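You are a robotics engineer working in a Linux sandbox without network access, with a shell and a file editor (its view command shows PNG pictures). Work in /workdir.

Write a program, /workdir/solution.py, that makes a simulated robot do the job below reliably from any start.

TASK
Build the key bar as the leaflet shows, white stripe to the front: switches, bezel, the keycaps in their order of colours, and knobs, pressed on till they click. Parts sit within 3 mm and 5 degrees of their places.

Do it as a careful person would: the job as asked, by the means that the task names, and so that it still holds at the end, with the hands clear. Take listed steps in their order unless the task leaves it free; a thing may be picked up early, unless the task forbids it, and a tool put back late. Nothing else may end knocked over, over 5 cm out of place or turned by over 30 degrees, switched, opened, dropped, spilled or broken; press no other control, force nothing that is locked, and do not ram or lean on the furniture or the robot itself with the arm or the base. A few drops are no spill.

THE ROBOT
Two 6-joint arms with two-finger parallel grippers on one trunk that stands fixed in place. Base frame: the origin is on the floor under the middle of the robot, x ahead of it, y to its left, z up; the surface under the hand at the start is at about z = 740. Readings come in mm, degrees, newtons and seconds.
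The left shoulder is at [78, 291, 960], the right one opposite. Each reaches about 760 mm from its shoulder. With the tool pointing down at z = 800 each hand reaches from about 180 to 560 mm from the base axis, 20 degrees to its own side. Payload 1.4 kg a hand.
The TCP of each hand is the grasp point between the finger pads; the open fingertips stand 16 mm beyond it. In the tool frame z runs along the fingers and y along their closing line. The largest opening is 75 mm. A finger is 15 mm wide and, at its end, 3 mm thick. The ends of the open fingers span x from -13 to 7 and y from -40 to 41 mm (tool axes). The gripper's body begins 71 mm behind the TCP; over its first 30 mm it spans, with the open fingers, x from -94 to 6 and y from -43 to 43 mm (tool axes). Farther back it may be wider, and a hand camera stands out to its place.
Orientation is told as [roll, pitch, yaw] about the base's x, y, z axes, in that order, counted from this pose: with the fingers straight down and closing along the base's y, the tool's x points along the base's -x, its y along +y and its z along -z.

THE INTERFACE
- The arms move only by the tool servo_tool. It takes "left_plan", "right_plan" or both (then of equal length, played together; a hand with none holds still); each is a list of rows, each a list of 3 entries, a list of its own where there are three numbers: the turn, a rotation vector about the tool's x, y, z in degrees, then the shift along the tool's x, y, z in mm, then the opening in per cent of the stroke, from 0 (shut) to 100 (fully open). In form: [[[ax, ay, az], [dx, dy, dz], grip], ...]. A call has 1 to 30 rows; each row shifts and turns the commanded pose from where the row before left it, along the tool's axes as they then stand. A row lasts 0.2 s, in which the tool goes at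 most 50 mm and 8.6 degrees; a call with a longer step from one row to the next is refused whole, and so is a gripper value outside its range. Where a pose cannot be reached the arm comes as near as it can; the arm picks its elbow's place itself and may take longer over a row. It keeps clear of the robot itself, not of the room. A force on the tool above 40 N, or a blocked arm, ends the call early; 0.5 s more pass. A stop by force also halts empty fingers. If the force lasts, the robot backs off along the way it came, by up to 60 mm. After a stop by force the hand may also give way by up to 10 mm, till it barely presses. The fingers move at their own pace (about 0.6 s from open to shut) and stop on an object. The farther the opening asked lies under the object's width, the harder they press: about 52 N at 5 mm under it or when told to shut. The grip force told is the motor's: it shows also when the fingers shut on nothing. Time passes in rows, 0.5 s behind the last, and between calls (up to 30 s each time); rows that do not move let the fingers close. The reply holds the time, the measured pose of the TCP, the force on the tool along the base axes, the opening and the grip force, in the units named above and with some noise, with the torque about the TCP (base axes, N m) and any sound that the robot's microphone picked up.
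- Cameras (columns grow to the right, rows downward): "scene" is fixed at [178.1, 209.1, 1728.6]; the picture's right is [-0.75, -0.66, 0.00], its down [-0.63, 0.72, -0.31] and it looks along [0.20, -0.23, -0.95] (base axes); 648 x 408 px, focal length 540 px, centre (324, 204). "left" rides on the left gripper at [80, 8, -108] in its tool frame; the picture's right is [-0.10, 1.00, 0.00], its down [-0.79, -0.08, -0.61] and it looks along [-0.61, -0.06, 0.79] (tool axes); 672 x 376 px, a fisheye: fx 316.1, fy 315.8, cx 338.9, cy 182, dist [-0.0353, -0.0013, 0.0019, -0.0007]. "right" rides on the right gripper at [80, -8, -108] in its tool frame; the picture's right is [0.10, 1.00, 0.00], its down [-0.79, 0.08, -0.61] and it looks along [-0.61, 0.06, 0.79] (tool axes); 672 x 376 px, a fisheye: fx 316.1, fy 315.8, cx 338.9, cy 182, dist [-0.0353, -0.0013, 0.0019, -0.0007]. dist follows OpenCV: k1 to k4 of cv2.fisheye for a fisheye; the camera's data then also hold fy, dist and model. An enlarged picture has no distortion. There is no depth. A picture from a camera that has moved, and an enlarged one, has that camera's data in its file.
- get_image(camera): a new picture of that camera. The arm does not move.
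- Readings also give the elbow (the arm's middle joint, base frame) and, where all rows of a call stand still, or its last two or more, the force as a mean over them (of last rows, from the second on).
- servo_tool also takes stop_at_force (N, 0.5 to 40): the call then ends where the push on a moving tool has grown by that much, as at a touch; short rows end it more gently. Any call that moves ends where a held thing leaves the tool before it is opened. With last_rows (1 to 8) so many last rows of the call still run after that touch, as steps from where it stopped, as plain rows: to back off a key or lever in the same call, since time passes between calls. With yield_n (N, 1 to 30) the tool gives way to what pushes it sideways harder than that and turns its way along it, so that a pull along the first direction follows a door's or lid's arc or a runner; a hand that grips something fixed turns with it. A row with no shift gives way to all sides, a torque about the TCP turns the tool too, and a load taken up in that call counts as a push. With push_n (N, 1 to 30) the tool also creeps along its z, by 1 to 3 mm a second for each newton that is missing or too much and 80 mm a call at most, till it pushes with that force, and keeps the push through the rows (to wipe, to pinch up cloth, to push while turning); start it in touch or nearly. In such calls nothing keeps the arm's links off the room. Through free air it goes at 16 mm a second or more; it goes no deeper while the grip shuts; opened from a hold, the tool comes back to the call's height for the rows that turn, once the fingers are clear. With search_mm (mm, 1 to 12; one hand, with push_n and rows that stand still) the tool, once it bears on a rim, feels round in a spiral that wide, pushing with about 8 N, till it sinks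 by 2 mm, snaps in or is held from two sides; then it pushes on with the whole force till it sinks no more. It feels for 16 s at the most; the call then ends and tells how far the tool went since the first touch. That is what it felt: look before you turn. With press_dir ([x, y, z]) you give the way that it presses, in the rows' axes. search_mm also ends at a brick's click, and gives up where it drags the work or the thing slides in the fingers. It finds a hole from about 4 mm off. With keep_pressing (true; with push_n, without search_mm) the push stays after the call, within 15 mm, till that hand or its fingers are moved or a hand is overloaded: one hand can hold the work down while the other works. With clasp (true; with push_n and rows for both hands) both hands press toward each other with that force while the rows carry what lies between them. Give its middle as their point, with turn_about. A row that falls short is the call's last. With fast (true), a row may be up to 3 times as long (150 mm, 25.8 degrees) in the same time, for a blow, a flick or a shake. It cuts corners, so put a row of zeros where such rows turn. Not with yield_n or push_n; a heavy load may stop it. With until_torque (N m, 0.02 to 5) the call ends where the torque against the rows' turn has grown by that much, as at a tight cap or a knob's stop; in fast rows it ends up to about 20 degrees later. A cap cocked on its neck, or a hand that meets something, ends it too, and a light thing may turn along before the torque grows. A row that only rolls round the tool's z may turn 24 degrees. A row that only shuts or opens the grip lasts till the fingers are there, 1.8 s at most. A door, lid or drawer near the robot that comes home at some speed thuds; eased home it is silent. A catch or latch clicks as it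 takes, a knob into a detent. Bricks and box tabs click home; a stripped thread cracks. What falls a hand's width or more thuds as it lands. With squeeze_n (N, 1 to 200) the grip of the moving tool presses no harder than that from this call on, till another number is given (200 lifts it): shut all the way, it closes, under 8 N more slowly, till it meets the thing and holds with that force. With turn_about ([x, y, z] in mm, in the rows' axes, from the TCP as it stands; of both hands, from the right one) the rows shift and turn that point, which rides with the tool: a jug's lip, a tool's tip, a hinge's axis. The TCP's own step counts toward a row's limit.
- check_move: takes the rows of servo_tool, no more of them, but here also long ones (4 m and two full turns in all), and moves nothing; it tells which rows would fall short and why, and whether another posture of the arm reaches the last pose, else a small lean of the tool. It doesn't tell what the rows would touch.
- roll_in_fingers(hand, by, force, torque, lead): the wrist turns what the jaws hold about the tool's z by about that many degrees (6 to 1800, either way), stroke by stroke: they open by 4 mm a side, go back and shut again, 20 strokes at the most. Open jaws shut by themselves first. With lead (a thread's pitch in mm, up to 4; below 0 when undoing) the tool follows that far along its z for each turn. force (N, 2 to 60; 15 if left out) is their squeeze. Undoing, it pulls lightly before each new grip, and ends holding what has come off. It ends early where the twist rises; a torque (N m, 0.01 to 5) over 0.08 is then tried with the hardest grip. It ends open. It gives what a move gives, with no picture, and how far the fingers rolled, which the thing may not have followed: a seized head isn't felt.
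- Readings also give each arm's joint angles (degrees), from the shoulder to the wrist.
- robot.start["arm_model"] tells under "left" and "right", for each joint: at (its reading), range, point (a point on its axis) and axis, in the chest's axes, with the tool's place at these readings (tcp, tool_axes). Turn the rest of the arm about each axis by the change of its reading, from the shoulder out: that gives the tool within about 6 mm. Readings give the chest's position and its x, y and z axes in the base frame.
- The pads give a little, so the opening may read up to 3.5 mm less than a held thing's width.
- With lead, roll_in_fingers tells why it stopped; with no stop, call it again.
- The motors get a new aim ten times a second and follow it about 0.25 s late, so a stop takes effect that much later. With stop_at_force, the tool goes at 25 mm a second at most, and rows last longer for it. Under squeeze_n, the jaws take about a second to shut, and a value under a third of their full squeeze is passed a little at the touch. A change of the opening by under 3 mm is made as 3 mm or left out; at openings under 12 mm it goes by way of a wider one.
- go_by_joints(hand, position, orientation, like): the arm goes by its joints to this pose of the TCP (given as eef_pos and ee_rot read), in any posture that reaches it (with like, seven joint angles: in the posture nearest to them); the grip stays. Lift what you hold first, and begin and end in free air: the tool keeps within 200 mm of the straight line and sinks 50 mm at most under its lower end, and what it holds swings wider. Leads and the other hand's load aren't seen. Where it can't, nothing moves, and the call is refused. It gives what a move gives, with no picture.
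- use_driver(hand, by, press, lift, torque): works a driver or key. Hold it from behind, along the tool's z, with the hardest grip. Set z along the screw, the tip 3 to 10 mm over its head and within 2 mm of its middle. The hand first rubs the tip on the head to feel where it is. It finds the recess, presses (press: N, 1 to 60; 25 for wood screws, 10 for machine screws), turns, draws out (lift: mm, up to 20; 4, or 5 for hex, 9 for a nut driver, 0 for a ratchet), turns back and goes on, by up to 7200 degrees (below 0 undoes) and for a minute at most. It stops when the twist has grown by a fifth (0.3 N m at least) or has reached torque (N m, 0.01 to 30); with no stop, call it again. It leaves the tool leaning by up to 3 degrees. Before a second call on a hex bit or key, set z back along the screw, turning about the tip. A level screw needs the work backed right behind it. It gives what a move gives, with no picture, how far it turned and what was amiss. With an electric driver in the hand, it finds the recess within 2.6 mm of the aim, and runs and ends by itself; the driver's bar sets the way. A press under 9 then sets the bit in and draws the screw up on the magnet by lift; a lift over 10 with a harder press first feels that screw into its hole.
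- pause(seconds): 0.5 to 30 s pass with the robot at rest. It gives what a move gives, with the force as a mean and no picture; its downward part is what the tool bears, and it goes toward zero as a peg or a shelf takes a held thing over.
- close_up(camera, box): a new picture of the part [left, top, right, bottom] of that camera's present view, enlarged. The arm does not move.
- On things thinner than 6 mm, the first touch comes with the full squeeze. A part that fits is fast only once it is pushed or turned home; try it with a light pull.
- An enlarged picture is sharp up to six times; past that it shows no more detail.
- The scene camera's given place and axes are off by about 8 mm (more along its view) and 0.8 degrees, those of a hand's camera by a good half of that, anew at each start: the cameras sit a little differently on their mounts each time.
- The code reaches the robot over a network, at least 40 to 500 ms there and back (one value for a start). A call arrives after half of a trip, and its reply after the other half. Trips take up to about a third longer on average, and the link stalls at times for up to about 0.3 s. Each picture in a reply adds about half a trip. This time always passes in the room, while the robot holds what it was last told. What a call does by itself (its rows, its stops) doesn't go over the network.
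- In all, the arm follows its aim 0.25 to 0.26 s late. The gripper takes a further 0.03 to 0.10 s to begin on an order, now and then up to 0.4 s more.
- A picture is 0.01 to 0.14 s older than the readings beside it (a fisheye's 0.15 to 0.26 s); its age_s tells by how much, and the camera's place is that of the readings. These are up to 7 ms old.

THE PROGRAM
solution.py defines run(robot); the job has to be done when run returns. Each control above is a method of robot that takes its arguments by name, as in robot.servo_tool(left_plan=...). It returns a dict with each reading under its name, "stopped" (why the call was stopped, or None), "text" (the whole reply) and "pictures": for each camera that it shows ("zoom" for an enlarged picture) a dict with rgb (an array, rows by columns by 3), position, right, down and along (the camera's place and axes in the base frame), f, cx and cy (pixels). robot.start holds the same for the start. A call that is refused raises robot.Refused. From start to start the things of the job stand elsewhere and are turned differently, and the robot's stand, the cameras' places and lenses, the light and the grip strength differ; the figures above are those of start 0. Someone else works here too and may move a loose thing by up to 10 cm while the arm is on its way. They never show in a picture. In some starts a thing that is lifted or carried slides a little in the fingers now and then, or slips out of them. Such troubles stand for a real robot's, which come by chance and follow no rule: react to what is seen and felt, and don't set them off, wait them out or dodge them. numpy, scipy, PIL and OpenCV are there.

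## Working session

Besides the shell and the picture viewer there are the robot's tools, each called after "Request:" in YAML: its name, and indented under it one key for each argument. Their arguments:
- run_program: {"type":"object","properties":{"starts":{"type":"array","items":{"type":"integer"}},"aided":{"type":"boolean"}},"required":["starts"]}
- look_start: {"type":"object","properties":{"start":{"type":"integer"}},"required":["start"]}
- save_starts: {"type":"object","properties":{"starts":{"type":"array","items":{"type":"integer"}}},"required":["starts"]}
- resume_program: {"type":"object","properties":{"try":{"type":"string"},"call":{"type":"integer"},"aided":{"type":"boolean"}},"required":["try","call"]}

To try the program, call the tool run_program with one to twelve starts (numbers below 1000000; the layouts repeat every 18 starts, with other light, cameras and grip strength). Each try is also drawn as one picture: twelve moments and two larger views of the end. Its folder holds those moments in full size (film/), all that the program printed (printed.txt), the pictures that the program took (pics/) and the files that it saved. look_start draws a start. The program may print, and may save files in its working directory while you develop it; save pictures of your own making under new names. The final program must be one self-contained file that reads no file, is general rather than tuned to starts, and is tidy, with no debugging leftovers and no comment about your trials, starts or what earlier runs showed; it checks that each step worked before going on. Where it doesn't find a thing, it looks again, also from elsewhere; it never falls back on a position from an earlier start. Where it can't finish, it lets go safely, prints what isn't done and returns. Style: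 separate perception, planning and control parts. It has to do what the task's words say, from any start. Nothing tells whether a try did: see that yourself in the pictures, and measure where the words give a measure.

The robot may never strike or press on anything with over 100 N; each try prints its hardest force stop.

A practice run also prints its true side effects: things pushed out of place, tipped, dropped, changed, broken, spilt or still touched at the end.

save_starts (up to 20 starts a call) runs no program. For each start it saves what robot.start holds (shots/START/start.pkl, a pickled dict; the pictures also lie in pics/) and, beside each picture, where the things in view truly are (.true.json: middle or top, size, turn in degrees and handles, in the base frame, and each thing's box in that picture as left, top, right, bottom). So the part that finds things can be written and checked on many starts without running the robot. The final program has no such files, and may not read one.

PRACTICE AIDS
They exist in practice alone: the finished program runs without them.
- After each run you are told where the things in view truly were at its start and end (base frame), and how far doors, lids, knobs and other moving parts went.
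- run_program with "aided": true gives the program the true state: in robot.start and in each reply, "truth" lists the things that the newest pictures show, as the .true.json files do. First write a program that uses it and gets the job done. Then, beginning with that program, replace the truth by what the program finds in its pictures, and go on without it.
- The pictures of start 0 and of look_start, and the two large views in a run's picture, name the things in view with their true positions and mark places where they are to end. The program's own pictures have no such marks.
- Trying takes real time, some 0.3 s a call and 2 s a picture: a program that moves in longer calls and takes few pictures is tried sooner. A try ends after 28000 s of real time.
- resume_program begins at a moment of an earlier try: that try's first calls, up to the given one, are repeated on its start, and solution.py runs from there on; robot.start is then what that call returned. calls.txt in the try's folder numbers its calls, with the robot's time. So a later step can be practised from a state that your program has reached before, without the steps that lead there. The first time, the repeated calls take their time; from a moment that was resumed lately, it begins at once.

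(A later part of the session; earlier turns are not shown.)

```bash
cd /workdir && cat src/i_job.py
```

```text
# ======================================================================================
# Control: looking over the table
# ======================================================================================

class Crew:
    """Both hands; one works while the other keeps out of the way."""

    # Stations: distance from the arm's base, swing inward, height, tilt outward, roll.
    PARK = (240, -30, 970, 0, 0)
    ROUNDS = ([(260, 15, 1000, 0, 0), (300, 38, 1000, 0, 30), (400, 32, 920, 10, -30),
               (380, 26, 1000, 10, 0), (460, 14, 1000, 20, 0), (300, 2, 1000, 0, 30)],
              [(380, 50, 1000, 10, 30), (460, 22, 1000, 20, 30), (520, 2, 930, 28, 0),
               (380, -4, 1000, 10, 30), (220, -10, 1000, 0, 30)])

    def __init__(self, link):
        self.hands = [Hand(link, side) for side in Link.SIDES]
        self.afield, self.calibrated, self.surveys = set(self.hands), False, 0
        self.random = np.random.default_rng(0)

    def park(self, but=None):
        for hand in self.hands:
            if hand in self.afield and hand is not but:
                hand.travel(hand.arm.station(*self.PARK))
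                self.afield.remove(hand)

    def take(self, hand):
        self.park(but=hand)
        self.afield.add(hand)
        return hand

    def align_cameras(self):
        """Dark things behind the fingers hide their outline, so a camera may have to look from several stations."""
        for hand in self.hands:
            for station, enough in zip([None] + self.ROUNDS[0], (0.72, 0.72, 0.7, 0.65, 0.6, 0.55, 0.5)):
                if not hand.aligned:
                    if station:
                        self.take(hand).opening = hand.STROKE
                        hand.travel(hand.arm.station(*station))
                    hand.align_camera(enough)
            if not hand.aligned:
                raise Setback(f"the {hand.side} camera does not see its fingers")

    def worth_a_look(self, hand, patch, wanted, views):
        """Whether the patch could be a wanted thing that has not been sighted often enough."""
        kind = patch.kinds[0]
        sighted = [sighting for view in views if view.hand is hand or self.calibrated for sighting in view.sightings
                   if sighting.thing.kind in patch.kinds and sighting.fit.support > 0.7
                   and norm(sighting.thing.middle[:2] - patch.pose[:2, 3]) < 20]
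        if kind is CASE:
            return len(sighted) < (3 if self.calibrated else 5) or sum(abs(found.stripe) for found in sighted) < 1.8
        return len(sighted) < (2 if self.calibrated or kind is SWITCH else 3) and bool(set(patch.kinds) & set(wanted))

    def observe(self, hand, fitted, views, thorough):
        """Takes a whole view, and recognises its patches in enlarged ones."""
        view = View(hand, hand.read_joints, hand.look(), gripper_shape(hand.width))
        shot("view", view.picture, (), (), True, tool=hand.pose, width=hand.width)  #DEV
        wanted, zooms = [CASE] + [seat.kind for seat in SEATS if seat not in fitted], []
        for patch in TopView(view.picture, hand.blockers).candidates(BEZEL not in wanted, thorough):
            if not self.worth_a_look(hand, patch, wanted, views):
                continue
            outline, long = carry(patch.pose, rectangle(*patch.size + 20, 0)), patch.kinds[0].long
            zoom = next((zoom for zoom in zooms if zoom.contains(zoom.project(outline)).all()), None)
            if zoom is None:
                zoom = hand.look(patch.pose[:3, 3], patch.size[0] + 60 if long else 130)
                zooms += [] if long else [zoom]
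            found = recognise(zoom, patch, bar_shape(fitted), hand.blockers, self.calibrated)
            if found:
                thing, fit = found
                stripe = stripe_evidence(zoom, fit.pose, hand.blockers) if thing.kind is CASE else 0.0
                view.sightings.append(Sighting(thing, fit, inverse(hand.pose) @ fit.pose, stripe, view.picture))
        return view

    def read_stripe(self, bar, evidence):
        """Looks at the case from the side till it is clear where its stripe is, and turns its pose to agree."""
        for hand, station in side_views(self.hands, bar.pose)[self.surveys:50:12]:
            if abs(evidence) < 0.7:
                self.take(hand).opening = 0
                hand.travel(station)
                picture = hand.look(bar.middle, 260)
                fit = find_again(picture, bar, hand.blockers, 14)
                shot("side", picture, [(bar.shape, fit.pose)], hand.blockers)  #DEV
                evidence += convincing(fit, CASE) * stripe_evidence(picture, fit.pose, hand.blockers)
        if abs(evidence) < 0.7:
            raise Setback("the case's stripe was not seen")
        bar.pose = bar.pose @ turn(z=180 * (evidence < 0))

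    def survey(self, fitted):
        """Looks from station after station till the case and all loose parts are found.
        Each later survey looks from somewhat elsewhere."""
        self.align_cameras()
        self.surveys += 1
        views, wanted = [], [seat.kind for seat in SEATS if seat not in fitted]
        for stations in self.ROUNDS:
            for hand in sorted(self.hands, key=lambda hand: hand not in self.afield):
                self.take(hand).opening = 0
                for station in stations:
                    elsewhere = self.random.uniform(-1, 0.5, 5) * (30, 8, 20, 0, 15) * (self.surveys > 1)
                    hand.travel(hand.arm.station(*station + elsewhere))
                    views.append(self.observe(hand, fitted, views, stations is self.ROUNDS[-1]))
            if not self.calibrated:
                Calibration(self.hands, views).apply()
                self.calibrated = True
            scene = Scene(views, fitted)
            log_scene(scene); save_scene(scene, self.hands)  #DEV
            found = [thing.kind for thing in scene.loose]
            if scene.bar and all(found.count(kind) >= wanted.count(kind) for kind in wanted):
                break
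        if scene.bar is None:
            raise Setback("the case was not found")
        if scene.stripe < 0.7:
            self.read_stripe(scene.bar, scene.stripe)
        return scene


# ======================================================================================
# Control: handling one thing
# ======================================================================================

def locate(hand, scene, thing, point, radius, others=()):
    """Measures a thing that should lie within that radius of where it was last seen, and gives the picture.
    If it is not found, the arm comes to rest and looks again, a little wider."""
    near = [other for other in scene.things if other is not thing and norm(other.middle - point) < 160]
    for _ in range(2):
        picture = hand.look(point, 230 if thing.kind.long else 56 + 2 * radius)
        blockers = hand.blockers + list(others) + [(other.shape, other.pose) for other in near]
        fit = find_again(picture, thing, blockers, radius)
        log("   located", thing.kind.name, outer_step(thing.pose, fit.pose), round(fit.support, 2), round(fit.length))  #DEV
        shot("locate", picture, [(thing.shape, fit.pose)], blockers, fit.support < 0.7, guess=thing.pose, kind=thing.kind.name)  #DEV
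        if convincing(fit, thing.kind):
            thing.pose = believed(thing, fit.pose, picture.eye, point)
            return picture
        hand.link.call("pause", seconds=0.5)
        radius += 6
    raise Setback(f"the {thing.kind.name} is not where it was")


class Handling:
    """One thing in one hand, from taking it to letting it go; `held` is its pose in the tool's frame."""

    SQUEEZE = 46
    PUSHES = (8, 14, 20, 26, 31, 35)
    LANDINGS = 12

    def __init__(self, scene, thing, grip):
        self.scene, self.thing, self.grip = scene, thing, grip
        self.hand, self.kind = grip.hand, thing.kind
        self.held = self.expected = None
        self.farther, self.last_gap, self.snaps = 0.0, np.inf, grip.hand.link.snaps

    @property
    def snapped(self):
        return self.hand.link.snaps > self.snaps

    @property
    def holding(self):
        return self.held is not None and self.hand.width > 1.5 and not self.snapped

    @property
    def pose(self):
        return self.hand.pose @ self.held

    @property
    def ray(self):
        """The line of sight to the held thing, in the tool's frame."""
        return unit(self.held[:3, 3] - self.hand.mount[:3, 3])

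    def overhang(self, pose):
        """How far the hand reaches below the held thing when that has this pose."""
        lowest = carry(pose @ inverse(self.held), gripper_points(self.hand.width))[:, 2].min()
        return max(carry(pose, self.thing.shape.corners)[:, 2].min() - lowest, 0.0)

    def locate(self, radius):
        """Measures the loose thing round the place of the grip."""
        thing = self.thing
        return locate(self.hand, self.scene, thing, thing.middle + thing.frame[:3, 0] * self.grip.hold.x, radius)

    def reach(self):
        """Brings the open fingers round the thing, guided by sight."""
        hand, thing, grip, higher = self.hand, self.thing, self.grip, self.hand.higher[self.kind]
        hand.opening, planned = grip.opening, thing.frame @ grip.pose
        hand.travel(shift(z=max(32, 0.9 * grip.tilt)) @ planned)
        eye = self.locate(14).eye
        if abs(outer_step(planned, thing.frame @ grip.pose)[5]) > 15 or hand.arm.room(thing.frame @ grip.pose) < -8:
            thing.pose = thing.resting_pose(eye)
            raise Replan(f"the {self.kind.name} cannot be taken as planned")
        for slack in np.linspace(1, 2, 8):
            hand.lower(shift(z=higher - 0.6 * grip.hold.leeway) @ thing.frame @ grip.pose, False)
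            self.locate(3)
            miss = outer_step(shift(z=higher) @ thing.frame @ grip.pose, hand.pose)
            log("   pick miss", miss)  #DEV
            if grip.tolerates(miss, unit(hand.pose[:2, 1]), slack):
                return
        raise Setback(f"the fingers did not come round the {self.kind.name}")

    def lift(self):
        """Shuts the fingers, which squares the thing up between them, and lifts it.
        In a holder, too wide a grip is on the holder's rim, and too narrow a one is over the part."""
        hand, thing = self.hand, self.thing
        hand.shut(self.SQUEEZE)
        excess = hand.width + 1.1 - self.grip.hold.width
        if abs(excess) > 2.3:
            if thing.support == HOLDER and not self.kind.long:
                hand.higher[self.kind] = np.clip(hand.higher[self.kind] + 1.5 * np.sign(excess), -1.5, 3)
            raise Replan(f"the fingers shut at {hand.width:.1f} mm, not on the {self.kind.name}")
        x, _, z, _, lean, _ = own_step(hand.pose, thing.frame @ self.grip.pose)
        thing.shape = thing.shape if self.kind is CASE else self.kind.shape
        self.expected = make_pose((x, 0, z), (0, lean, 0)) @ inverse(thing.frame @ self.grip.pose) @ thing.pose
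        if not thing.upright:
            self.expected = squared(thing.shape, self.expected)
        self.held, hand.cargo = self.expected, carry(self.expected, thing.shape.corners)
        hand.load = 3.3 if self.kind is CASE else 0.0
        hand.hoist(32)
        self.check_hold()

    def check_hold(self, others=()):
        """Measures how the thing sits in the fingers, and gives the picture."""
        hand = self.hand
        if hand.width < self.grip.hold.width - 4:
            raise Setback(f"the {self.kind.name} has slipped from the fingers")
        picture = hand.look(carry(hand.pose, (0, 0, 16)), 240 if self.kind.long else 70)
        fit, slid = find_in_hand(picture, self.thing.shape, hand.pose, self.expected, hand.blockers + list(others))
        log("   held", own_step(self.expected, inverse(hand.pose) @ fit.pose), round(fit.support, 2), round(fit.length), "SLID" * slid)  #DEV
        shot("held", picture, [(self.thing.shape, fit.pose)], hand.blockers, fit.support < 0.6 or slid, tool=hand.pose, held=self.expected, kind=self.kind.name)  #DEV
        if fit.support < 0.3:
            raise Setback(f"the {self.kind.name} does not sit in the fingers as it should")
        self.held = inverse(hand.pose) @ fit.pose
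        if slid:
            self.expected, self.farther = self.held, 0.0
        self.held = shift(*self.ray * self.farther) @ self.held
        return picture

    def let_go(self):
        hand = self.hand
        self.held, hand.cargo, hand.load = None, hand.cargo[:0], 0.0
        hand.release(hand.opening or hand.width + 10)
        hand.rise(36)

    def land(self, goal):
        try:
            self.hand.lower(goal @ inverse(self.held), True, self.held[:3, 3])
        except Bump:
            self.hand.play([self.hand.joints])

    def set_down(self, goal):
        """Sets the thing down on the table and checks that it lies there."""
        hand, thing = self.hand, self.thing
        if self.overhang(goal) > self.overhang(self.pose) + 6:
            raise Replan(f"the {self.kind.name} cannot be set down as planned")
        hand.travel(shift(z=30) @ goal @ inverse(self.held))
        self.check_hold()
        goal = shift(z=self.overhang(goal)) @ goal
        for allowed in (4, 4, 5, 6, 8, 10):
            self.land(goal)
            self.check_hold()
            miss = outer_step(goal, self.pose)
            log("   set down", miss, hand.push)  #DEV
            down = norm(miss[:2]) < allowed and miss[2] < 0.6 * allowed + 1.6
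            if down or miss[2] > 8 and hand.push > 5 and not self.kind.long:
                break
        if not down:
            self.scene.avoid(carry(goal, thing.shape.corners))
            raise Setback(f"the {self.kind.name} did not come down on the table")
        if hand.push < 3:
            hand.press([3 + hand.load], self.held[:3, 3])
        log("   touch down", outer_step(goal, self.pose), hand.push)  #DEV
        thing.pose, thing.support = self.pose, TABLE
        if tilt_of(goal) < 30:
            thing.pose = shift(*thing.middle[:2], TABLE) @ turn(z=heading(thing.frame)) @ lying(thing.shape)
        self.let_go()
        eye = self.locate(14).eye
        thing.pose = thing.resting_pose(eye)

    def sight(self, place):
        """Measures the held part and the bar in one picture, and gives the miss."""
        bar = self.scene.bar
        picture = self.check_hold([(bar.shape, bar.pose)])
        fit = follow_bar(picture, bar.shape, bar.pose, self.hand.blockers + [(self.thing.shape, self.pose)])
        if fit.support > 0.5:
            bar.pose = fit.pose
        log("   bar", round(fit.support, 2), round(fit.length), "SIGHT", outer_step(place, inverse(bar.pose) @ self.pose), "F", self.hand.push)  #DEV
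        shot("sight", picture, [(self.thing.shape, self.pose), (bar.shape, fit.pose)], self.hand.blockers)  #DEV
        return miss_of(self.kind, place, inverse(bar.pose) @ self.pose)

    def feel_distance(self, place, height):
        """A picture hardly tells how far away a small part is; a part that rests at its perch does.
        A height well above the perch is taken for it only if it comes twice running."""
        gap = height - self.kind.perch
        again, self.last_gap = abs(gap - self.last_gap) < 0.8, gap
        if not self.kind.long and -1 < gap < (5 if again else 2.5):
            step = np.clip(self.farther - 0.7 * gap / (self.hand.pose[:3, :3] @ self.ray)[2], -3, 6) - self.farther
            self.held, self.farther = shift(*self.ray * step) @ self.held, self.farther + step
            log("   farther", round(self.farther, 2))  #DEV
        return miss_of(self.kind, place, inverse(self.scene.bar.pose) @ self.pose)

    def is_in(self, miss, doubt):
        return miss.aside < 2.2 and miss.across < self.kind.snug + doubt and miss.height < self.kind.entry

    def try_at(self, place, aim, doubt):
        """Lands the part that far beside its place and presses it if it is in; tells whether it may be let go.
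        One that rests on the lead-in is first helped down by a light push."""
        hand, kind = self.hand, self.kind
        self.land(self.scene.bar.pose @ shift(*aim, kind.entry - 2) @ place)
        if not self.snapped:
            miss = self.sight(place)
            if miss.aside < 1.8 and miss.height < kind.perch - 0.2 and not self.is_in(miss, doubt):
                hand.press(self.PUSHES[:1], self.held[:3, 3])
                miss = miss if self.snapped else self.sight(place)
        if not self.snapped:
            miss = self.feel_distance(place, miss.height)
            if not self.is_in(miss, doubt):
                return False
            hand.press(self.PUSHES[:1] if kind is BEZEL else self.PUSHES, self.held[:3, 3], miss.height - kind.proud)
        if self.snapped:
            return True
        miss = self.sight(place)
        return miss.height < kind.proud + 1.2 if kind is BEZEL else self.is_in(miss, 0.0)

    def fit_on(self, place):
        """Lands the part on its place in the bar's frame till it is in, and lets it go."""
        hand, bar, seeker = self.hand, self.scene.bar, Seeker()
        hand.travel(bar.pose @ shift(0, -58 * self.kind.long, 42) @ place @ inverse(self.held))
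        locate(hand, self.scene, bar, carry(bar.pose, place[:3, 3]), 10, [(self.thing.shape, self.pose)])
        self.sight(place)
        for landing in range(self.LANDINGS):
            if self.overhang(self.pose) > self.kind.entry - 0.6:
                raise Replan(f"the {self.kind.name} has slid too far up between the fingers")
            if self.try_at(place, seeker.aim, 0.08 * landing):
                return self.let_go()
            seeker.missed_at(outer_step(place, inverse(bar.pose) @ self.pose)[:2])
            log("   aim", seeker.aim)  #DEV
        raise Setback(f"the {self.kind.name} did not go on")


# ======================================================================================
# Control: the job
# ======================================================================================

class Job:
    """Fills the seats in the leaflet's order; after a setback it looks over the table again.

    `tried` holds, for each seat that a part was brought to, how many snaps had been heard till then.
    """

    SETBACKS_PER_STEP = 8

    def __init__(self, robot):
        self.link = Link(robot)
        self.crew = Crew(self.link)
        self.scene = self.planner = self.handling = None
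        self.fitted, self.tried, self.failed_grips, self.in_doubt = [], {}, [], True

    @property
    def remaining(self):
        return [seat for seat in SEATS if seat not in self.fitted]

    def take(self, thing, grip):
        self.crew.take(grip.hand)
        log("TAKE", thing.kind.name, P(thing.pose), grip.hand.side, "x", grip.hold.x, "tilt", grip.tilt, "joints", grip.hand.arm.joints_for(thing.frame @ grip.pose))  #DEV
        self.handling = Handling(self.scene, thing, grip)
        self.failed_grips.append(thing.frame @ grip.pose)
        self.handling.reach()
        self.handling.lift()
        self.failed_grips.pop()
        return self.handling

    def make_room(self, thing):
        """Sets aside a neighbour that keeps the fingers from the thing."""
        other = self.planner.hindrance(thing)
        if other:
            move = self.planner.move_aside(other, self.scene.bar.pose)
            self.take(other, move.grip).set_down(move.goal)
            raise Replan(f"the {other.kind.name} had to make way for the {thing.kind.name}")

    def fetch(self, thing, place):
        """Takes the thing in a grip that can put it in the place, if need be after setting it down elsewhere."""
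        for enough in (Planner.REGRIP, 20, 20, 20, 20, np.inf):
            self.make_room(thing)
            move = self.planner.move_for(thing, place, enough)
            log("PLAN", round(move.cost, 1), "last" if move.last else "stage", P(move.goal))  #DEV
            handling = self.take(thing, move.grip)
            if move.last:
                return handling, move.goal
            handling.set_down(move.goal)
        raise Setback(f"the {thing.kind.name} could not be taken in the right way")

    def arrange_case(self):
        """Lays the case with its stripe to the front where the hands can work on it."""
        bar, spot = self.scene.bar, self.planner.work_spot(self.remaining)
        if spot is None:
            return
        for thing, blocked in self.planner.in_the_way(spot[None]).items():
            if blocked[0]:
                move = self.planner.move_aside(thing, spot)
                self.take(thing, move.grip).set_down(move.goal)
        handling, goal = self.fetch(bar, spot)
        handling.set_down(goal)
        if not faces_front(bar.pose) or norm(bar.pose[:2, 3] - spot[:2, 3]) > 12:
            raise Setback("the case does not lie as it should")

    def inspect(self, hand, seat):
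        """How high over the seat its part lies; None if it is not there."""
        bar = self.scene.bar
        middle = carry(bar.pose @ seat.pose, seat.kind.shape.middle)
        picture = hand.look(middle, 240 if seat.kind.long else 80)
        rest = bar_shape([other for other in self.fitted if other is not seat])
        return height_on_seat(picture, seat, rest, bar.pose, hand.blockers)

    def is_home(self, seat, height):
        """The bezel has to lie flat; any other part has to be there and to have snapped."""
        return height is not None and (height < 3.5 if seat.kind is BEZEL else self.link.snaps > self.tried[seat])

    def hover_over(self, seat):
        """Brings a hand with shut fingers over the seat; gives it, and its pose on top of the part."""
        bar = self.scene.bar
        place = seat.pose @ shift(68 * (seat.kind is BEZEL))
        hand, stance = self.planner.stance_over(bar.pose @ place, seat.kind.shape.corners[:, 2].max())
        self.crew.take(hand).opening = 0
        hand.travel(shift(z=36) @ bar.pose @ place @ stance)
        locate(hand, self.scene, bar, carry(bar.pose, place[:3, 3]), 10)
        return hand, bar.pose @ place @ stance

    def push_home(self, seat):
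        """Presses on a part that lies on the seat with shut fingers; tells whether it is home.
        One that will not go home counts as loose again."""
        hand, tool = self.hover_over(seat)
        height = self.inspect(hand, seat)
        if height is not None and not self.is_home(seat, height):
            with suppress(Bump):
                hand.lower(shift(z=height) @ tool, True)
            if self.link.snaps == self.tried[seat]:
                hand.press(Handling.PUSHES)
            hand.rise(36)
            height = self.inspect(hand, seat)
        if height is not None:
            self.scene.note_seat(seat, None if self.is_home(seat, height) else height)
        return self.is_home(seat, height)

    def install(self, seat):
        """Puts a part on the seat; tells whether it is home."""
        bar = self.scene.bar
        thing = self.planner.handiest(seat.kind, bar.pose @ seat.pose)
        handling, goal = self.fetch(thing, bar.pose @ seat.pose)
        self.tried[seat] = self.link.snaps
        handling.fit_on(inverse(bar.pose) @ goal)
        self.scene.loose.remove(thing)
        return self.is_home(seat, self.inspect(handling.hand, seat))

    def fill(self, seat):
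        log("SEAT", SEATS.index(seat), seat.kind.name, self.link.readings["time_s"])  #DEV
        if not (seat in self.tried and self.push_home(seat) or self.install(seat) or self.push_home(seat)):
            raise Setback(f"the {seat.kind.name} is not on its seat")
        self.fitted.append(seat)
        self.failed_grips.clear()
        self.scene.bar.shape = bar_shape(self.fitted)

    def check_bar(self):
        """Looks at the finished bar once more; a part that is not on its seat is to be fitted again."""
        for seat in SEATS[len(SOCKETS) + 1:]:
            if self.inspect(self.hover_over(seat)[0], seat) is None:
                self.fitted.remove(seat)
                raise Setback(f"the {seat.kind.name} is not on its seat")
        if not faces_front(self.scene.bar.pose):
            raise Setback("the bar has turned")

    def free_hands(self):
        """Sets down what is held, on a free spot or else right below, and lifts the hand clear."""
        handling, self.handling = self.handling, None
        if handling is None:
            return
        hand, thing = handling.hand, handling.thing
        for _ in range(3):
            with suppress(Setback):
                if handling.holding:
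                    hand.rise(30)
                    thing.pose = handling.pose
                    tool = shift(z=handling.overhang(thing.pose) + 1) @ hand.pose
                    grip = replace(handling.grip, pose=inverse(thing.frame) @ tool)
                    handling.set_down(self.planner.move_aside(thing, self.scene.bar.pose, [grip]).goal)
        with suppress(Bump):
            if handling.holding:
                hand.rise(TABLE - 3 - carry(hand.pose, hand.cargo)[:, 2].min(), 5, stop_at_force=8)
        handling.let_go()

    def look_over_table(self):
        """If the case is not found as it was last known, the part last tried may be on it after all."""
        try:
            return self.crew.survey(self.fitted)
        except Setback:
            if len(self.tried) == len(self.fitted):
                raise
            return self.crew.survey(list(self.tried))

    def work(self):
        if self.in_doubt:
            self.scene = self.look_over_table()
            self.planner = Planner(self.crew.hands, self.scene, self.failed_grips)
        self.arrange_case()
        for seat in self.remaining:
            self.fill(seat)
        self.check_bar()

    def carry_out(self):
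        """Works till the bar is built or one step has failed too often; tells whether it is built."""
        setbacks = [0] * (len(SEATS) + 1)
        while max(setbacks) < self.SETBACKS_PER_STEP:
            try:
                self.work()
                return True
            except Exception as trouble:
                print(f"Setback: {trouble}.")
                log("SETBACK", trouble); log_trouble(trouble)  #DEV
                setbacks[len(self.fitted)] += 1
                self.in_doubt = not isinstance(trouble, Replan) or setbacks[len(self.fitted)] % 3 == 0
            with suppress(Exception):
                self.free_hands()
        return False


def run(robot):
    job = Job(robot)
    built = job.carry_out()
    with suppress(Exception):
        job.crew.park()
    if built:
        print("The key bar is built.")
    else:
        print("Not done:", ", ".join(seat.kind.name for seat in job.remaining) or "the last check of the bar")
```

```bash
cd /workdir && cat src/c_vision.py && cat lib.py devhooks.py && cat lg.sh
```

```text
# ======================================================================================
# Perception: pictures, and fitting a shape's edges to them
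# ======================================================================================

class Picture:
    """One picture with its camera; `pose` is the camera's place in the base frame."""

    def __init__(self, data, pose=None):
        self.rgb = data["rgb"]
        self.focal = np.array([data["f"], data.get("fy", data["f"])], float)
        self.centre = np.array([data["cx"], data["cy"]], float)
        self.distortion = data.get("dist")
        axes = from_axes([data["right"], data["down"], data["along"]])
        self.pose = make_pose(data["position"], axes) if pose is None else pose
        self.size = np.array(self.rgb.shape[1::-1])
        self._colours = {}

    @property
    def eye(self):
        return self.pose[:3, 3]

    def colours(self, blur=0.6):
        """The picture in Lab, smoothed and brought to a standard brightness."""
        blur = round(2 ** (round(2 * np.log2(max(blur, 0.6))) / 2), 2)
        if blur not in self._colours:
            gain = np.clip(190 / np.percentile(self.rgb[::4, ::4].max(2), 85), 0.9, 1.8)
            scaled = np.minimum(self.rgb * np.float32(gain / 255), 1)
            self._colours[blur] = cv2.GaussianBlur(cv2.cvtColor(scaled, cv2.COLOR_RGB2Lab), (0, 0), blur)
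        return self._colours[blur]

    def _bend(self, angle):
        k = self.distortion
        return angle * (1 + k[0] * angle ** 2 + k[1] * angle ** 4 + k[2] * angle ** 6 + k[3] * angle ** 8)

    def project(self, points):
        local = (np.asarray(points, float) - self.eye) @ self.pose[:3, :3]
        if self.distortion is None:
            return local[..., :2] / np.maximum(local[..., 2:], 1.0) * self.focal + self.centre
        radius = np.maximum(np.hypot(local[..., 0], local[..., 1]), 1e-9)
        bent = self._bend(np.minimum(np.arctan2(radius, local[..., 2]), 1.6))
        return local[..., :2] * (bent / radius)[..., None] * self.focal + self.centre

    def scale_at(self, point):
        """Pixels per millimetre at that point."""
        offset = np.asarray(point) - self.eye
        depth = offset @ self.pose[:3, 2] if self.distortion is None else norm(offset)
        return self.focal[0] / max(depth, 30.0)

    def contains(self, pixels, margin=3):
        inside = ((pixels > margin) & (pixels < self.size - margin)).all(-1)
        if self.distortion is not None:
            inside &= np.linalg.norm(pixels - self.centre, axis=-1) < 315 - margin
        return inside


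def sample(image, pixels):
    """Bilinear values at a two-dimensional array of pixel positions."""
    grid = (pixels - 0.5).astype(np.float32)
    return cv2.remap(image, grid[..., 0], grid[..., 1], cv2.INTER_LINEAR, borderMode=cv2.BORDER_REPLICATE)


def hidden_by(planes, eye, points, margin):
    """Which points a convex solid, grown by the margin, hides from the eye."""
    start = planes[:, :3] @ eye + planes[:, 3] - margin
    rate = (points - eye) @ planes[:, :3].T
    cross = -start / np.where(np.abs(rate) < 1e-9, 1e-9, rate)
    enter = np.where(rate < 0, cross, -np.inf).max(1)
    leave = np.where(rate >= 0, cross, np.inf).min(1)
    return (enter < leave) & (enter < 1) & (leave > 0)


def unhidden(eye, points, blockers):
    """Which points (base frame) none of the blockers, pairs of shape and pose, hides from the eye."""
    free = np.ones(len(points), bool)
    for shape, pose in blockers:
        back = inverse(pose)
        for _, planes in shape.solids:
            free &= ~hidden_by(planes, carry(back, eye), carry(back, points), 0.4)
    return free


@dataclass
class EdgePoints:
    points: np.ndarray
    tangents: np.ndarray
    cues: np.ndarray

    def __len__(self):
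        return len(self.points)

    def in_picture(self, picture, pose):
        """Pixel positions and outward normals."""
        pixels = picture.project(carry(pose, self.points))
        along = picture.project(carry(pose, self.points + 0.01 * self.tangents)) - pixels
        along /= np.linalg.norm(along, axis=1, keepdims=True) + 1e-12
        return pixels, np.c_[-along[:, 1], along[:, 0]]


def visible_edges(picture, shape, pose, blockers=(), most=700):
    """Evenly spaced points on those edges of the shape that the picture should show."""
    eye = carry(inverse(pose), picture.eye)
    starts, ends, cues = shape.edges_seen_from(eye)
    first, last = picture.project(carry(pose, starts)), picture.project(carry(pose, ends))
    marks = np.r_[0, np.cumsum(np.minimum(np.linalg.norm(last - first, axis=1), 900))]
    spacing = max(1.5, marks[-1] / most)
    spots = np.arange(spacing / 2, marks[-1], spacing)
    index = np.searchsorted(marks, spots) - 1
    spans = (ends - starts)[index]
    points = starts[index] + spans * ((spots - marks[index]) / np.diff(marks)[index])[:, None]
    placed = carry(pose, points)
    keep = picture.contains(picture.project(placed)) & unhidden(picture.eye, placed, blockers)
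    for _, planes in shape.solids:
        keep &= ~hidden_by(planes, eye, points, -0.25)
    tangents = spans / np.linalg.norm(spans, axis=1, keepdims=True)
    return EdgePoints(points[keep], tangents[keep], cues[index][keep])


def response(change, cues):
    """How strongly a change of colour agrees with the cue; a cue of zero takes any change."""
    return np.where(cues.any(-1), (change * cues).sum(-1), 0.7 * np.linalg.norm(change, axis=-1))


def find_edges(picture, pixels, normals, cues, reach):
    """The offset along each normal to the best edge within reach (pixels), and its strength."""
    step = max(0.5, reach / 10)
    image = picture.colours(step)
    offsets = np.arange(-np.ceil(reach / step) - 3, np.ceil(reach / step) + 4) * step
    line = pixels[:, None] + offsets[None, :, None] * normals[:, None]
    aside = np.c_[normals[:, 1], -normals[:, 0]][:, None] * 2 * step
    profile = (sample(image, line - aside) + sample(image, line) + sample(image, line + aside)) / 3
    strength = response(profile[:, 4:] - profile[:, :-4], cues[:, None])
    before, here, after = strength[:, :-2], strength[:, 1:-1], strength[:, 2:]
    offsets = offsets[3:-3]
    merit = np.sqrt(np.maximum(here, 0)) * np.exp(-0.5 * (offsets / reach) ** 2)
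    merit *= (here >= before) & (here >= after)
    best = (np.arange(len(pixels)), merit.argmax(1))
    curve = np.minimum(before[best] - 2 * here[best] + after[best], -1e-6)
    fine = np.clip(0.5 * (before[best] - after[best]) / curve, -0.5, 0.5)
    return offsets[best[1]] + fine * step, np.where(merit[best] > 0, here[best], 0)


@dataclass
class Fit:
    """A fitted pose, the share of the expected edges that were found, their length in mm,
    and the information matrix of a step in the base axes."""
    pose: np.ndarray
    support: float = 0.0
    length: float = 0.0
    information: np.ndarray = None

    @property
    def merit(self):
        """The length found, less a share of the length missed."""
        return self.length * (1.3 - 0.3 / max(self.support, 0.01))


def better(fit, rival, margin):
    """The rival if its merit is higher by that factor, else the fit."""
    return rival if rival.merit > max(fit.merit * margin, fit.merit) else fit


def prior_of(shifts, turns, axes=np.eye(3)):
    """The information matrix of a guess that may be this far off along and about the axes."""
    both = np.kron(np.eye(2), axes[:3, :3])
    return both @ np.diag(1 / np.r_[shifts, turns] ** 2) @ both.T


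WEAKEST_EDGE = 1.5


def fit_shape(picture, shape, guess, prior, blockers=(), reach=2.0, start=None):
    """Moves the shape till its edges lie on the picture's, which are first sought within reach (mm)."""
    pose = guess if start is None else start
    scale = picture.scale_at(pose[:3, 3])
    ranges = [max(reach * scale, 3.0)]
    while ranges[-1] > 3.0:
        ranges.append(max(ranges[-1] * 0.6, 3.0))
    for pixels_off in ranges + [3.0]:
        edges = visible_edges(picture, shape, pose, blockers)
        if len(edges) < 12:
            return Fit(pose)
        pixels, normals = edges.in_picture(picture, pose)
        offsets, strength = find_edges(picture, pixels, normals, edges.cues, pixels_off)
        found = pixels + offsets[:, None] * normals
        trust = np.clip(strength / WEAKEST_EDGE - 1, 0, 1) * 12 / len(edges) / (pixels_off / 10) ** 2
        for width in (0.6, 0.4, 0.25, 0.2):
            points = carry(pose, edges.points)
            errors = ((picture.project(points + 0.01 * np.eye(4, 3)[:, None]) - found) * normals).sum(2)
            error, gradient = errors[3], (errors[:3] - errors[3]).T / 0.01
            slopes = np.c_[gradient, np.radians(np.cross(points - pose[:3, 3], gradient))].T
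            weighted = slopes * (trust / (1 + (error / (width * pixels_off)) ** 2))
            information = weighted @ slopes.T + prior
            pose = moved(pose, -np.linalg.solve(information, weighted @ error + prior @ outer_step(guess, pose)))
    agrees = (np.abs(error) < max(1.0, 0.2 * scale)) & (strength > WEAKEST_EDGE)
    gaps = np.linalg.norm(np.diff(edges.points, axis=0), axis=1)
    return Fit(pose, float(agrees.mean()), float(agrees.sum() * np.median(gaps)), information)


def promising_starts(picture, shape, guesses, blockers, radius, count):
    """The best few pairs of a guess and a level shift of it, and the step between the shifts tried."""
    scale = picture.scale_at(guesses[0][:3, 3])
    step = max(radius / 7, 1.5 / scale)
    line = np.arange(-np.round(radius / step), np.round(radius / step) + 1) * step
    shifts = lattice(line, line, [0])
    image = picture.colours(0.5 * step * scale)
    ranked = []
    for guess in guesses:
        edges = visible_edges(picture, shape, guess, blockers, most=220)
        if len(edges) < 8:
            continue
        across = edges.in_picture(picture, guess)[1] * max(0.7 * step * scale, 1.0)
        pixels = picture.project(carry(guess, edges.points)[None] + shifts[:, None])
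        change = sample(image, pixels + across) - sample(image, pixels - across)
        strength = np.maximum(response(change, edges.cues[None]), 0.25 * np.linalg.norm(change, axis=-1))
        scores = (np.tanh(strength / 8) * picture.contains(pixels)).mean(1)
        ranked += [(scores[i], guess, shift(*shifts[i]) @ guess) for i in np.argsort(-scores)[:25]]
    chosen = []
    for _, guess, start in sorted(ranked, key=lambda entry: -entry[0]):
        steps = [outer_step(start, other) for _, other in chosen]
        if all(norm(apart[:3]) > 2.5 * step or norm(apart[3:]) > 16 for apart in steps):
            chosen.append((guess, start))
        if len(chosen) == count:
            break
    return chosen, step


def search_shape(picture, shape, guesses, prior, blockers=(), radius=8.0, count=3):
    """Fits the shape from the most promising poses round the guesses and keeps the best fit."""
    starts, step = promising_starts(picture, shape, guesses, blockers, radius, count)
    fits = [fit_shape(picture, shape, guess, prior, blockers, max(1.0, 1.5 * step), start) for guess, start in starts]
    return max(fits, key=lambda fit: fit.merit, default=Fit(guesses[0]))


def swivelled(pose, angles):
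    """The pose turned about the vertical by each of the angles."""
    return [moved(pose, np.array([0, 0, 0, 0, 0, angle])) for angle in angles]
import pickle, sys, time, os, json, glob
exec(open('/workdir/devhooks.py').read())
for _f in sorted(glob.glob('/workdir/src/*.py')):
    exec(compile(open(_f).read(),_f,'exec'))
np.set_printoptions(precision=2,suppress=True,linewidth=170)
def back(name):
    d=pickle.load(open(name+'.pkl','rb')); T=d['pose']
    p=Picture(dict(rgb=d['rgb'],f=d['f'][0],fy=d['f'][1],cx=d['c'][0],cy=d['c'][1],dist=d['dist'],position=T[:3,3],right=T[:3,0],down=T[:3,1],along=T[:3,2])); p.d=d; return p
def truth(start):
    out=[]
    for f in sorted(glob.glob(f'/workdir/shots/{start%18}/pics/*.true.json')):
        d=json.load(open(f)); d=d if isinstance(d,list) else d['things']
        for t in d:
            if not any(t['name']==o['name'] and t['centre']==o['centre'] for o in out): out.append(t)
    return out
def true_pose(t):
    z=dict(case=760,bezel=753,switch=752,keycap=740,knob=740)[t['name'].split()[-1]]
    return make_pose((*t['centre'][:2],z),(0,0,t['yaw']))
def raw(run,call):
    f=glob.glob(f'/workdir/runs/{run}/pics/{call:03d}_*.png')[0]; d=json.load(open(f[:-4]+'.json'))
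    d['rgb']=cv2.imread(f)[...,::-1].copy(); return Picture(d)
def overlay(p,items,bl=(),most=900):
    im=p.rgb[...,::-1].copy()
    for shape,pose in items:
        e=visible_edges(p,shape,pose,bl,most=most)
        for q in e.in_picture(p,pose)[0]: cv2.circle(im,(int(q[0]*16-8),int(q[1]*16-8)),12,(255,0,255),-1,cv2.LINE_AA,4)
    return im
def raw(run,shot):
    """raw picture behind overlay number `shot`"""
    j=cv2.imread(glob.glob(f'/workdir/runs/{run}/{shot:03d}_*.jpg')[0]); small=lambda im:cv2.resize(im,(24,24),interpolation=cv2.INTER_AREA).astype(float)
    c=f'/workdir/runs/{run}/thumbs.pkl'
    if not os.path.exists(c): pickle.dump({f:small(cv2.imread(f)) for f in glob.glob(f'/workdir/runs/{run}/pics/*.png')},open(c,'wb'))
    th=pickle.load(open(c,'rb')); s=small(j); f=min(th,key=lambda f:np.median(np.abs(th[f]-s))+0.2*np.abs(th[f]-s).mean())
    d=json.load(open(f[:-4]+'.json')); d['rgb']=cv2.imread(f)[...,::-1].copy(); p=Picture(d); p.file=f; return p
import pickle as _pickle, time as _time
import numpy as np, cv2
np.set_printoptions(precision=2,suppress=True,linewidth=250)
_log=None; _N=[0]; LOG_TO_STDOUT=False; SHOTS=True
def log(*a):
    global _log
    if LOG_TO_STDOUT: return print(*a)
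    if _log is None: _log=open('log.txt','a')
    print(*a,file=_log,flush=True)
def draw(pic,items,bl=()):
    im=pic.rgb[...,::-1].copy()
    for shape,pose in items:
        e=visible_edges(pic,shape,pose,bl,most=250)
        if not len(e): continue
        for p in e.in_picture(pic,pose)[0]: cv2.circle(im,(int(p[0]*16-8),int(p[1]*16-8)),14,(255,0,255),-1,cv2.LINE_AA,4)
    return im
def keep(name,p,**k): _pickle.dump(dict(rgb=p.rgb,f=p.focal,c=p.centre,dist=p.distortion,pose=p.pose,**k),open(name+'.pkl','wb'))
def shot(tag,p,items=(),bl=(),full=False,**k):
    if not SHOTS: return
    _N[0]+=1; name=f'{_N[0]:03d}_{tag}'; log('   >',name)
    cv2.imwrite(name+'.jpg',draw(p,items,bl),[1,85])
    if full:
        if 'patch' in k: q=k['patch']; k['patch']=(q.pose,q.size,q.support,[c.name for c in q.kinds])
        keep(name,p,blockers=[(s.solids,T) for s,T in bl],poses=[T for _,T in items],**k)
def P(T): return f'{T[:3,3]} yaw {heading(T):.1f} tilt {tilt_of(T):.1f}'
def log_call(name,a,r):
    if name!='servo_tool': return
    side='left' if 'left_plan' in a else 'right'
    extra=[l for l in r['text'].split('\n') if l and not l.startswith(('left_','right_','chest','time_s','left joints allow','right joints allow','stops so far'))]
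    log(f"      {r['time_s']:.1f} {side[0]} n{len(a[side+'_plan'])}",np.array(r[side+'_eef_pos']),'F',np.array(r.get(side+'_mean force',r[side+'_force'])).round(0),'w',r[side+'_gripper_width'],extra or '')
def draw_scene(scene):
    h=scene.heights(); im=cv2.applyColorMap(np.clip((h-740)*5,0,255).astype(np.uint8),cv2.COLORMAP_JET); im[(h<741)&scene.ground]=230; im[(h<741)&~scene.ground]=120
    return im[::-1,::-1].copy()
def log_scene(scene):
    for t in scene.things: log('THING',t.kind.name,P(t.pose),t.support)
    if SHOTS:
        _N[0]+=1; cv2.imwrite(f'{_N[0]:03d}_scene.png',draw_scene(scene))
def save_scene(scene,hands):
    _N[0]+=1
    _pickle.dump(dict(things=[(t.kind.name,t.pose,t.support) for t in scene.things],fixtures=scene.fixtures.astype(np.float16),ground=scene.ground,cal=[(h.offsets,h.arm.footing) for h in hands]),open(f'{_N[0]:03d}_scene.pkl','wb'))
def save_calibration(c):
    _pickle.dump(dict(views=[(v.hand.side,v.read_joints) for v in c.views],marks=[(k.name,T) for k,T in c.marks.items()],rows=(c.view_index,c.mark_index,c.seen,c.weights)),open('calibration.pkl','wb'))
try: Job.SETBACKS_PER_STEP=5
except NameError: pass
def log_trouble(t):
    if not isinstance(t,Setback):
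        import traceback; log('TRACEBACK',traceback.format_exc())
#!/bin/bash
# lg.sh dir [from-pattern] : compact log
f=$1/log.txt
grep -v '^      \|   >\|   seen\|   bottom\|stripe \|^THING\|edge \|^camera\|^calib' $f | sed 's/  */ /g; s/\[ /[/g; s/ tilt 0.0//' | cut -c1-150
```

```bash
cd /workdir && ls runs/054_start94 | tr '\n' ' ' | cut -c1-6000; echo; grep -n 'SETBACK\|^SEAT\|^TAKE' runs/054_start94/log.txt | cut -c1-170
```

```text
001_view.jpg 001_view.pkl 002_seen.jpg 003_seen.jpg 004_seen.jpg 005_seen.jpg 006_seen.jpg 007_seen.jpg 008_seen.jpg 009_seen.jpg 010_seen.jpg 011_seen.jpg 012_seen.jpg 013_seen.jpg 014_seen.jpg 015_view.jpg 015_view.pkl 016_seen.jpg 017_seen.jpg 018_seen.jpg 019_seen.jpg 020_seen.jpg 021_seen.jpg 022_seen.jpg 023_seen.jpg 024_seen.jpg 025_seen.jpg 026_seen.jpg 027_seen.jpg 028_seen.jpg 028_seen.pkl 029_seen.jpg 029_seen.pkl 030_seen.jpg 031_seen.jpg 032_view.jpg 032_view.pkl 033_seen.jpg 034_seen.jpg 035_seen.jpg 036_seen.jpg 037_seen.jpg 037_seen.pkl 038_seen.jpg 039_view.jpg 039_view.pkl 040_seen.jpg 041_seen.jpg 042_seen.jpg 043_seen.jpg 044_seen.jpg 045_seen.jpg 046_seen.jpg 047_seen.jpg 048_view.jpg 048_view.pkl 049_seen.jpg 050_seen.jpg 051_seen.jpg 052_seen.jpg 053_seen.jpg 054_seen.jpg 055_seen.jpg 056_view.jpg 056_view.pkl 057_seen.jpg 058_seen.jpg 059_seen.jpg 060_seen.jpg 061_view.jpg 061_view.pkl 062_seen.jpg 063_seen.jpg 064_seen.jpg 065_seen.jpg 066_seen.jpg 067_seen.jpg 068_view.jpg 068_view.pkl 069_seen.jpg 070_seen.jpg 071_seen.jpg 072_seen.jpg 073_seen.jpg 074_seen.jpg 075_seen.jpg 076_seen.jpg 077_seen.jpg 078_seen.jpg 079_view.jpg 079_view.pkl 080_seen.jpg 081_seen.jpg 082_seen.jpg 083_seen.jpg 084_view.jpg 084_view.pkl 085_seen.jpg 086_seen.jpg 087_seen.jpg 088_seen.jpg 089_seen.jpg 090_seen.jpg 091_view.jpg 091_view.pkl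 092_seen.jpg 093_seen.jpg 094_view.jpg 094_view.pkl 095_seen.jpg 096_seen.jpg 097_seen.jpg 098_scene.png 099_scene.pkl 100_locate.jpg 101_locate.jpg 102_locate.jpg 103_locate.jpg 104_held.jpg 105_held.jpg 106_held.jpg 107_locate.jpg 108_locate.jpg 109_locate.jpg 110_locate.jpg 111_held.jpg 112_locate.jpg 113_held.jpg 114_sight.jpg 115_held.jpg 116_sight.jpg 117_held.jpg 118_sight.jpg 119_inspect.jpg 120_locate.jpg 121_locate.jpg 122_held.jpg 123_locate.jpg 124_held.jpg 125_sight.jpg 126_held.jpg 127_sight.jpg 128_held.jpg 129_sight.jpg 130_inspect.jpg 131_locate.jpg 132_locate.jpg 133_held.jpg 134_locate.jpg 135_held.jpg 136_sight.jpg 137_held.jpg 138_sight.jpg 139_inspect.jpg 140_locate.jpg 141_locate.jpg 142_held.jpg 143_locate.jpg 144_held.jpg 145_sight.jpg 146_held.jpg 147_sight.jpg 148_held.jpg 149_sight.jpg 150_inspect.jpg 151_locate.jpg 152_locate.jpg 153_held.jpg 154_locate.jpg 155_held.jpg 156_sight.jpg 157_held.jpg 158_sight.jpg 159_inspect.jpg 160_locate.jpg 161_locate.jpg 162_held.jpg 163_locate.jpg 164_held.jpg 165_sight.jpg 166_held.jpg 167_sight.jpg 168_held.jpg 169_sight.jpg 170_held.jpg 171_sight.jpg 172_held.jpg 173_sight.jpg 174_inspect.jpg 175_locate.jpg 176_locate.jpg 177_locate.jpg 178_held.jpg 179_held.jpg 180_held.jpg 181_locate.jpg 182_locate.jpg 183_locate.jpg 184_held.jpg 185_locate.jpg 186_held.jpg 187_sight.jpg 188_held.jpg 189_sight.jpg 190_held.jpg 191_sight.jpg 192_inspect.jpg 193_locate.jpg 194_locate.jpg 195_locate.jpg 196_locate.jpg 197_held.jpg 198_locate.jpg 199_held.jpg 200_sight.jpg 201_held.jpg 202_sight.jpg 203_inspect.jpg 204_locate.jpg 205_locate.jpg 206_locate.jpg 207_held.jpg 208_locate.jpg 209_held.jpg 210_sight.jpg 211_held.jpg 212_sight.jpg 213_held.jpg 214_sight.jpg 215_inspect.jpg 216_locate.jpg 217_locate.jpg 218_held.jpg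 219_view.jpg 219_view.pkl 220_seen.jpg 221_seen.jpg 222_seen.jpg 223_seen.jpg 224_seen.jpg 225_view.jpg 225_view.pkl 226_seen.jpg 227_seen.jpg 228_seen.jpg 229_seen.jpg 230_seen.jpg 231_view.jpg 231_view.pkl 232_seen.jpg 233_seen.jpg 234_seen.jpg 235_view.jpg 235_view.pkl 236_seen.jpg 237_seen.jpg 238_view.jpg 238_view.pkl 239_view.jpg 239_view.pkl 240_view.jpg 240_view.pkl 241_seen.jpg 242_seen.jpg 242_seen.pkl 243_view.jpg 243_view.pkl 244_seen.jpg 245_view.jpg 245_view.pkl 246_seen.jpg 247_view.jpg 247_view.pkl 248_seen.jpg 249_view.jpg 249_view.pkl 250_view.jpg 250_view.pkl 251_seen.jpg 252_scene.png 253_scene.pkl 254_locate.jpg 255_inspect.jpg 256_locate.jpg 256_locate.pkl 257_locate.jpg 258_locate.jpg 259_locate.jpg 260_held.jpg 261_locate.jpg 262_held.jpg 263_sight.jpg 264_held.jpg 265_sight.jpg 266_held.jpg 267_sight.jpg 268_held.jpg 269_sight.jpg 270_held.jpg 271_sight.jpg 272_inspect.jpg 273_locate.jpg 273_locate.pkl 274_inspect.jpg 275_view.jpg 275_view.pkl 276_seen.jpg 277_seen.jpg 278_seen.jpg 279_seen.jpg 280_seen.jpg 280_seen.pkl 281_view.jpg 281_view.pkl 282_seen.jpg 283_seen.jpg 284_seen.jpg 285_seen.jpg 285_seen.pkl 286_seen.jpg 286_seen.pkl 287_view.jpg 287_view.pkl 288_seen.jpg 289_seen.jpg 289_seen.pkl 290_seen.jpg 290_seen.pkl 291_view.jpg 291_view.pkl 292_seen.jpg 293_seen.jpg 293_seen.pkl 294_seen.jpg 295_view.jpg 295_view.pkl 296_seen.jpg 297_seen.jpg 298_view.jpg 298_view.pkl 299_view.jpg 299_view.pkl 300_seen.jpg 301_seen.jpg 301_seen.pkl 302_seen.jpg 303_view.jpg 303_view.pkl 304_seen.jpg 305_seen.jpg 306_seen.jpg 307_view.jpg 307_view.pkl 308_seen.jpg 309_seen.jpg 310_view.jpg 310_view.pkl 311_seen.jpg 312_view.jpg 312_view.pkl 313_view.jpg 313_view.pkl 314_scene.png 315_scene.pkl 316_locate.jpg 317_inspect.jpg 318_locate.jpg 319_locate.jpg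 320_locate.jpg 320_locate.pkl 321_locate.jpg 322_held.jpg 322_held.pkl 323_held.jpg 323_held.pkl 324_held.jpg 324_held.pkl 325_locate.jpg 326_view.jpg 326_view.pkl 327_seen.jpg 328_seen.jpg 329_seen.jpg 330_seen.jpg 331_seen.jpg 331_seen.pkl 332_seen.jpg 332_seen.pkl 333_view.jpg 333_view.pkl 334_seen.jpg 335_seen.jpg 336_seen.jpg 337_seen.jpg 337_seen.pkl 338_seen.jpg 339_view.jpg 339_view.pkl 340_seen.jpg 341_seen.jpg 342_view.jpg 342_view.pkl 343_seen.jpg 344_seen.jpg 344_seen.pkl 345_seen.jpg 346_view.jpg 346_view.pkl 347_view.jpg 347_view.pkl 348_seen.jpg 349_view.jpg 349_view.pkl 350_seen.jpg 351_seen.jpg 352_view.jpg 352_view.pkl 353_seen.jpg 354_seen.jpg 355_view.jpg 355_view.pkl 356_seen.jpg 357_view.jpg 357_view.pkl 358_seen.jpg 359_view.jpg 359_view.pkl 360_seen.jpg 361_view.jpg 361_view.pkl 362_scene.png 363_scene.pkl 364_locate.jpg 365_inspect.jpg 366_locate.jpg 367_locate.jpg 367_locate.pkl 368_locate.jpg 368_locate.pkl 369_locate.jpg 369_locate.pkl 370_locate.jpg 371_held.jpg 372_locate.jpg 373_held.jp

306:TAKE case [450.06  59.6  760.  ] yaw -59.4 tilt 0.0 left x 0 tilt 0 joints [ 34.77  65.7   55.49  59.68  89.87 -24.66]
348:SEAT 0 switch 157.5
350:TAKE switch [375.54 235.67 752.3 ] yaw -159.6 tilt 0.0 left x 0 tilt 0 joints [ 19.17  34.2  113.15  33.53  90.1  -50.45]
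398:SEAT 1 switch 191.8
400:TAKE switch [411.24 248.95 752.3 ] yaw -159.6 tilt 0.0 left x 0 tilt 0 joints [ 15.5   39.17 104.15  37.55  90.16 -54.09]
443:SEAT 2 switch 222.4
445:TAKE switch [361.01 268.37 752.3 ] yaw -69.7 tilt 0.0 left x 0 tilt 0 joints [ 14.58  30.44 119.74  30.68  90.17 -55.08]
480:SEAT 3 switch 249.4
482:TAKE switch [348.39 302.35 752.3 ] yaw -69.5 tilt 0.0 left x 0 tilt 0 joints [  9.02  27.4  124.93  28.51  90.25 -60.48]
525:SEAT 4 switch 281.2
527:TAKE switch [396.66 281.58 752.3 ] yaw -69.6 tilt 0.0 left x 0 tilt 0 joints [ 11.09  35.55 110.69  34.61  90.22 -58.46]
562:SEAT 5 switch 308.7
564:TAKE switch [384.04 315.54 752.3 ] yaw -69.4 tilt 0.0 left x 0 tilt 0 joints [  5.88  32.71 115.69  32.42  90.3  -63.47]
623:SEAT 6 bezel 348.4
625:TAKE bezel [579.76 205.47 752.6 ] yaw -99.8 tilt 0.0 left x -80.3 tilt 20 joints [ 2.25 60.88 62.63 37.47 87.75 -7.26]
658:TAKE bezel [487.92 237.79 740.  ] yaw -105.5 tilt 0.0 left x 0 tilt 0 joints [ 15.31  49.89  87.69  43.28  90.15 -90.18]
697:SEAT 7 red keycap 404.7
700:TAKE red keycap [ 484.34 -181.87  740.  ] yaw -81.7 tilt 0.0 right x 0 tilt 10 joints [16.28 52.39 82.18 36.71 91.23  7.88]
745:SEAT 8 orange keycap 446.4
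747:TAKE orange keycap [ 424.31 -212.4   740.  ] yaw -107.6 tilt 0.0 right x 0 tilt 0 joints [11.39 47.58 92.85 40.77 89.95 29.01]
797:SEAT 9 yellow keycap 488.9
799:TAKE yellow keycap [473.87 -98.44 740.  ] yaw -64.0 tilt 0.0 right x 0 tilt 0 joints [21.33 57.62 73.21 50.34 89.76 85.29]
814:SETBACK the right arm stopped in row 29 (right hand): the held thing left the tool; the commanded pose is now the measured one
915:SEAT 9 yellow keycap 584.8
924:TAKE yellow keycap [468.99  47.78 740.  ] yaw -136.4 tilt 0.0 left x 0 tilt 0 joints [27.55 65.04 57.66 58.2  89.97 71.14]
1002:SETBACK the yellow keycap is not on its seat
1121:SEAT 9 yellow keycap 776.0
1131:TAKE yellow keycap [367.64  41.44 788.18] yaw -79.2 tilt 165.8 left x 0 tilt 40 joints [ 32.39  26.92 122.71   2.15  61.12 -40.86]
1159:SETBACK the yellow keycap cannot be set down as planned
1286:SEAT 9 yellow keycap 918.6
1296:TAKE yellow keycap [471.56  73.5  740.  ] yaw -14.6 tilt 0.0 left x 0 tilt 0 joints [ 34.82  62.16  63.35  55.35  89.86 -69.75]
1360:SETBACK the yellow keycap has slid too far up between the fingers
1368:SEAT 9 yellow keycap 982.7
1378:TAKE yellow keycap [382.68  26.1  847.12] yaw -0.1 tilt 5.3 left x 0 tilt 0 joints [ 45.38  46.81  66.76  67.25  89.7  -44.95]
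1386:SETBACK the yellow keycap is not where it was
```

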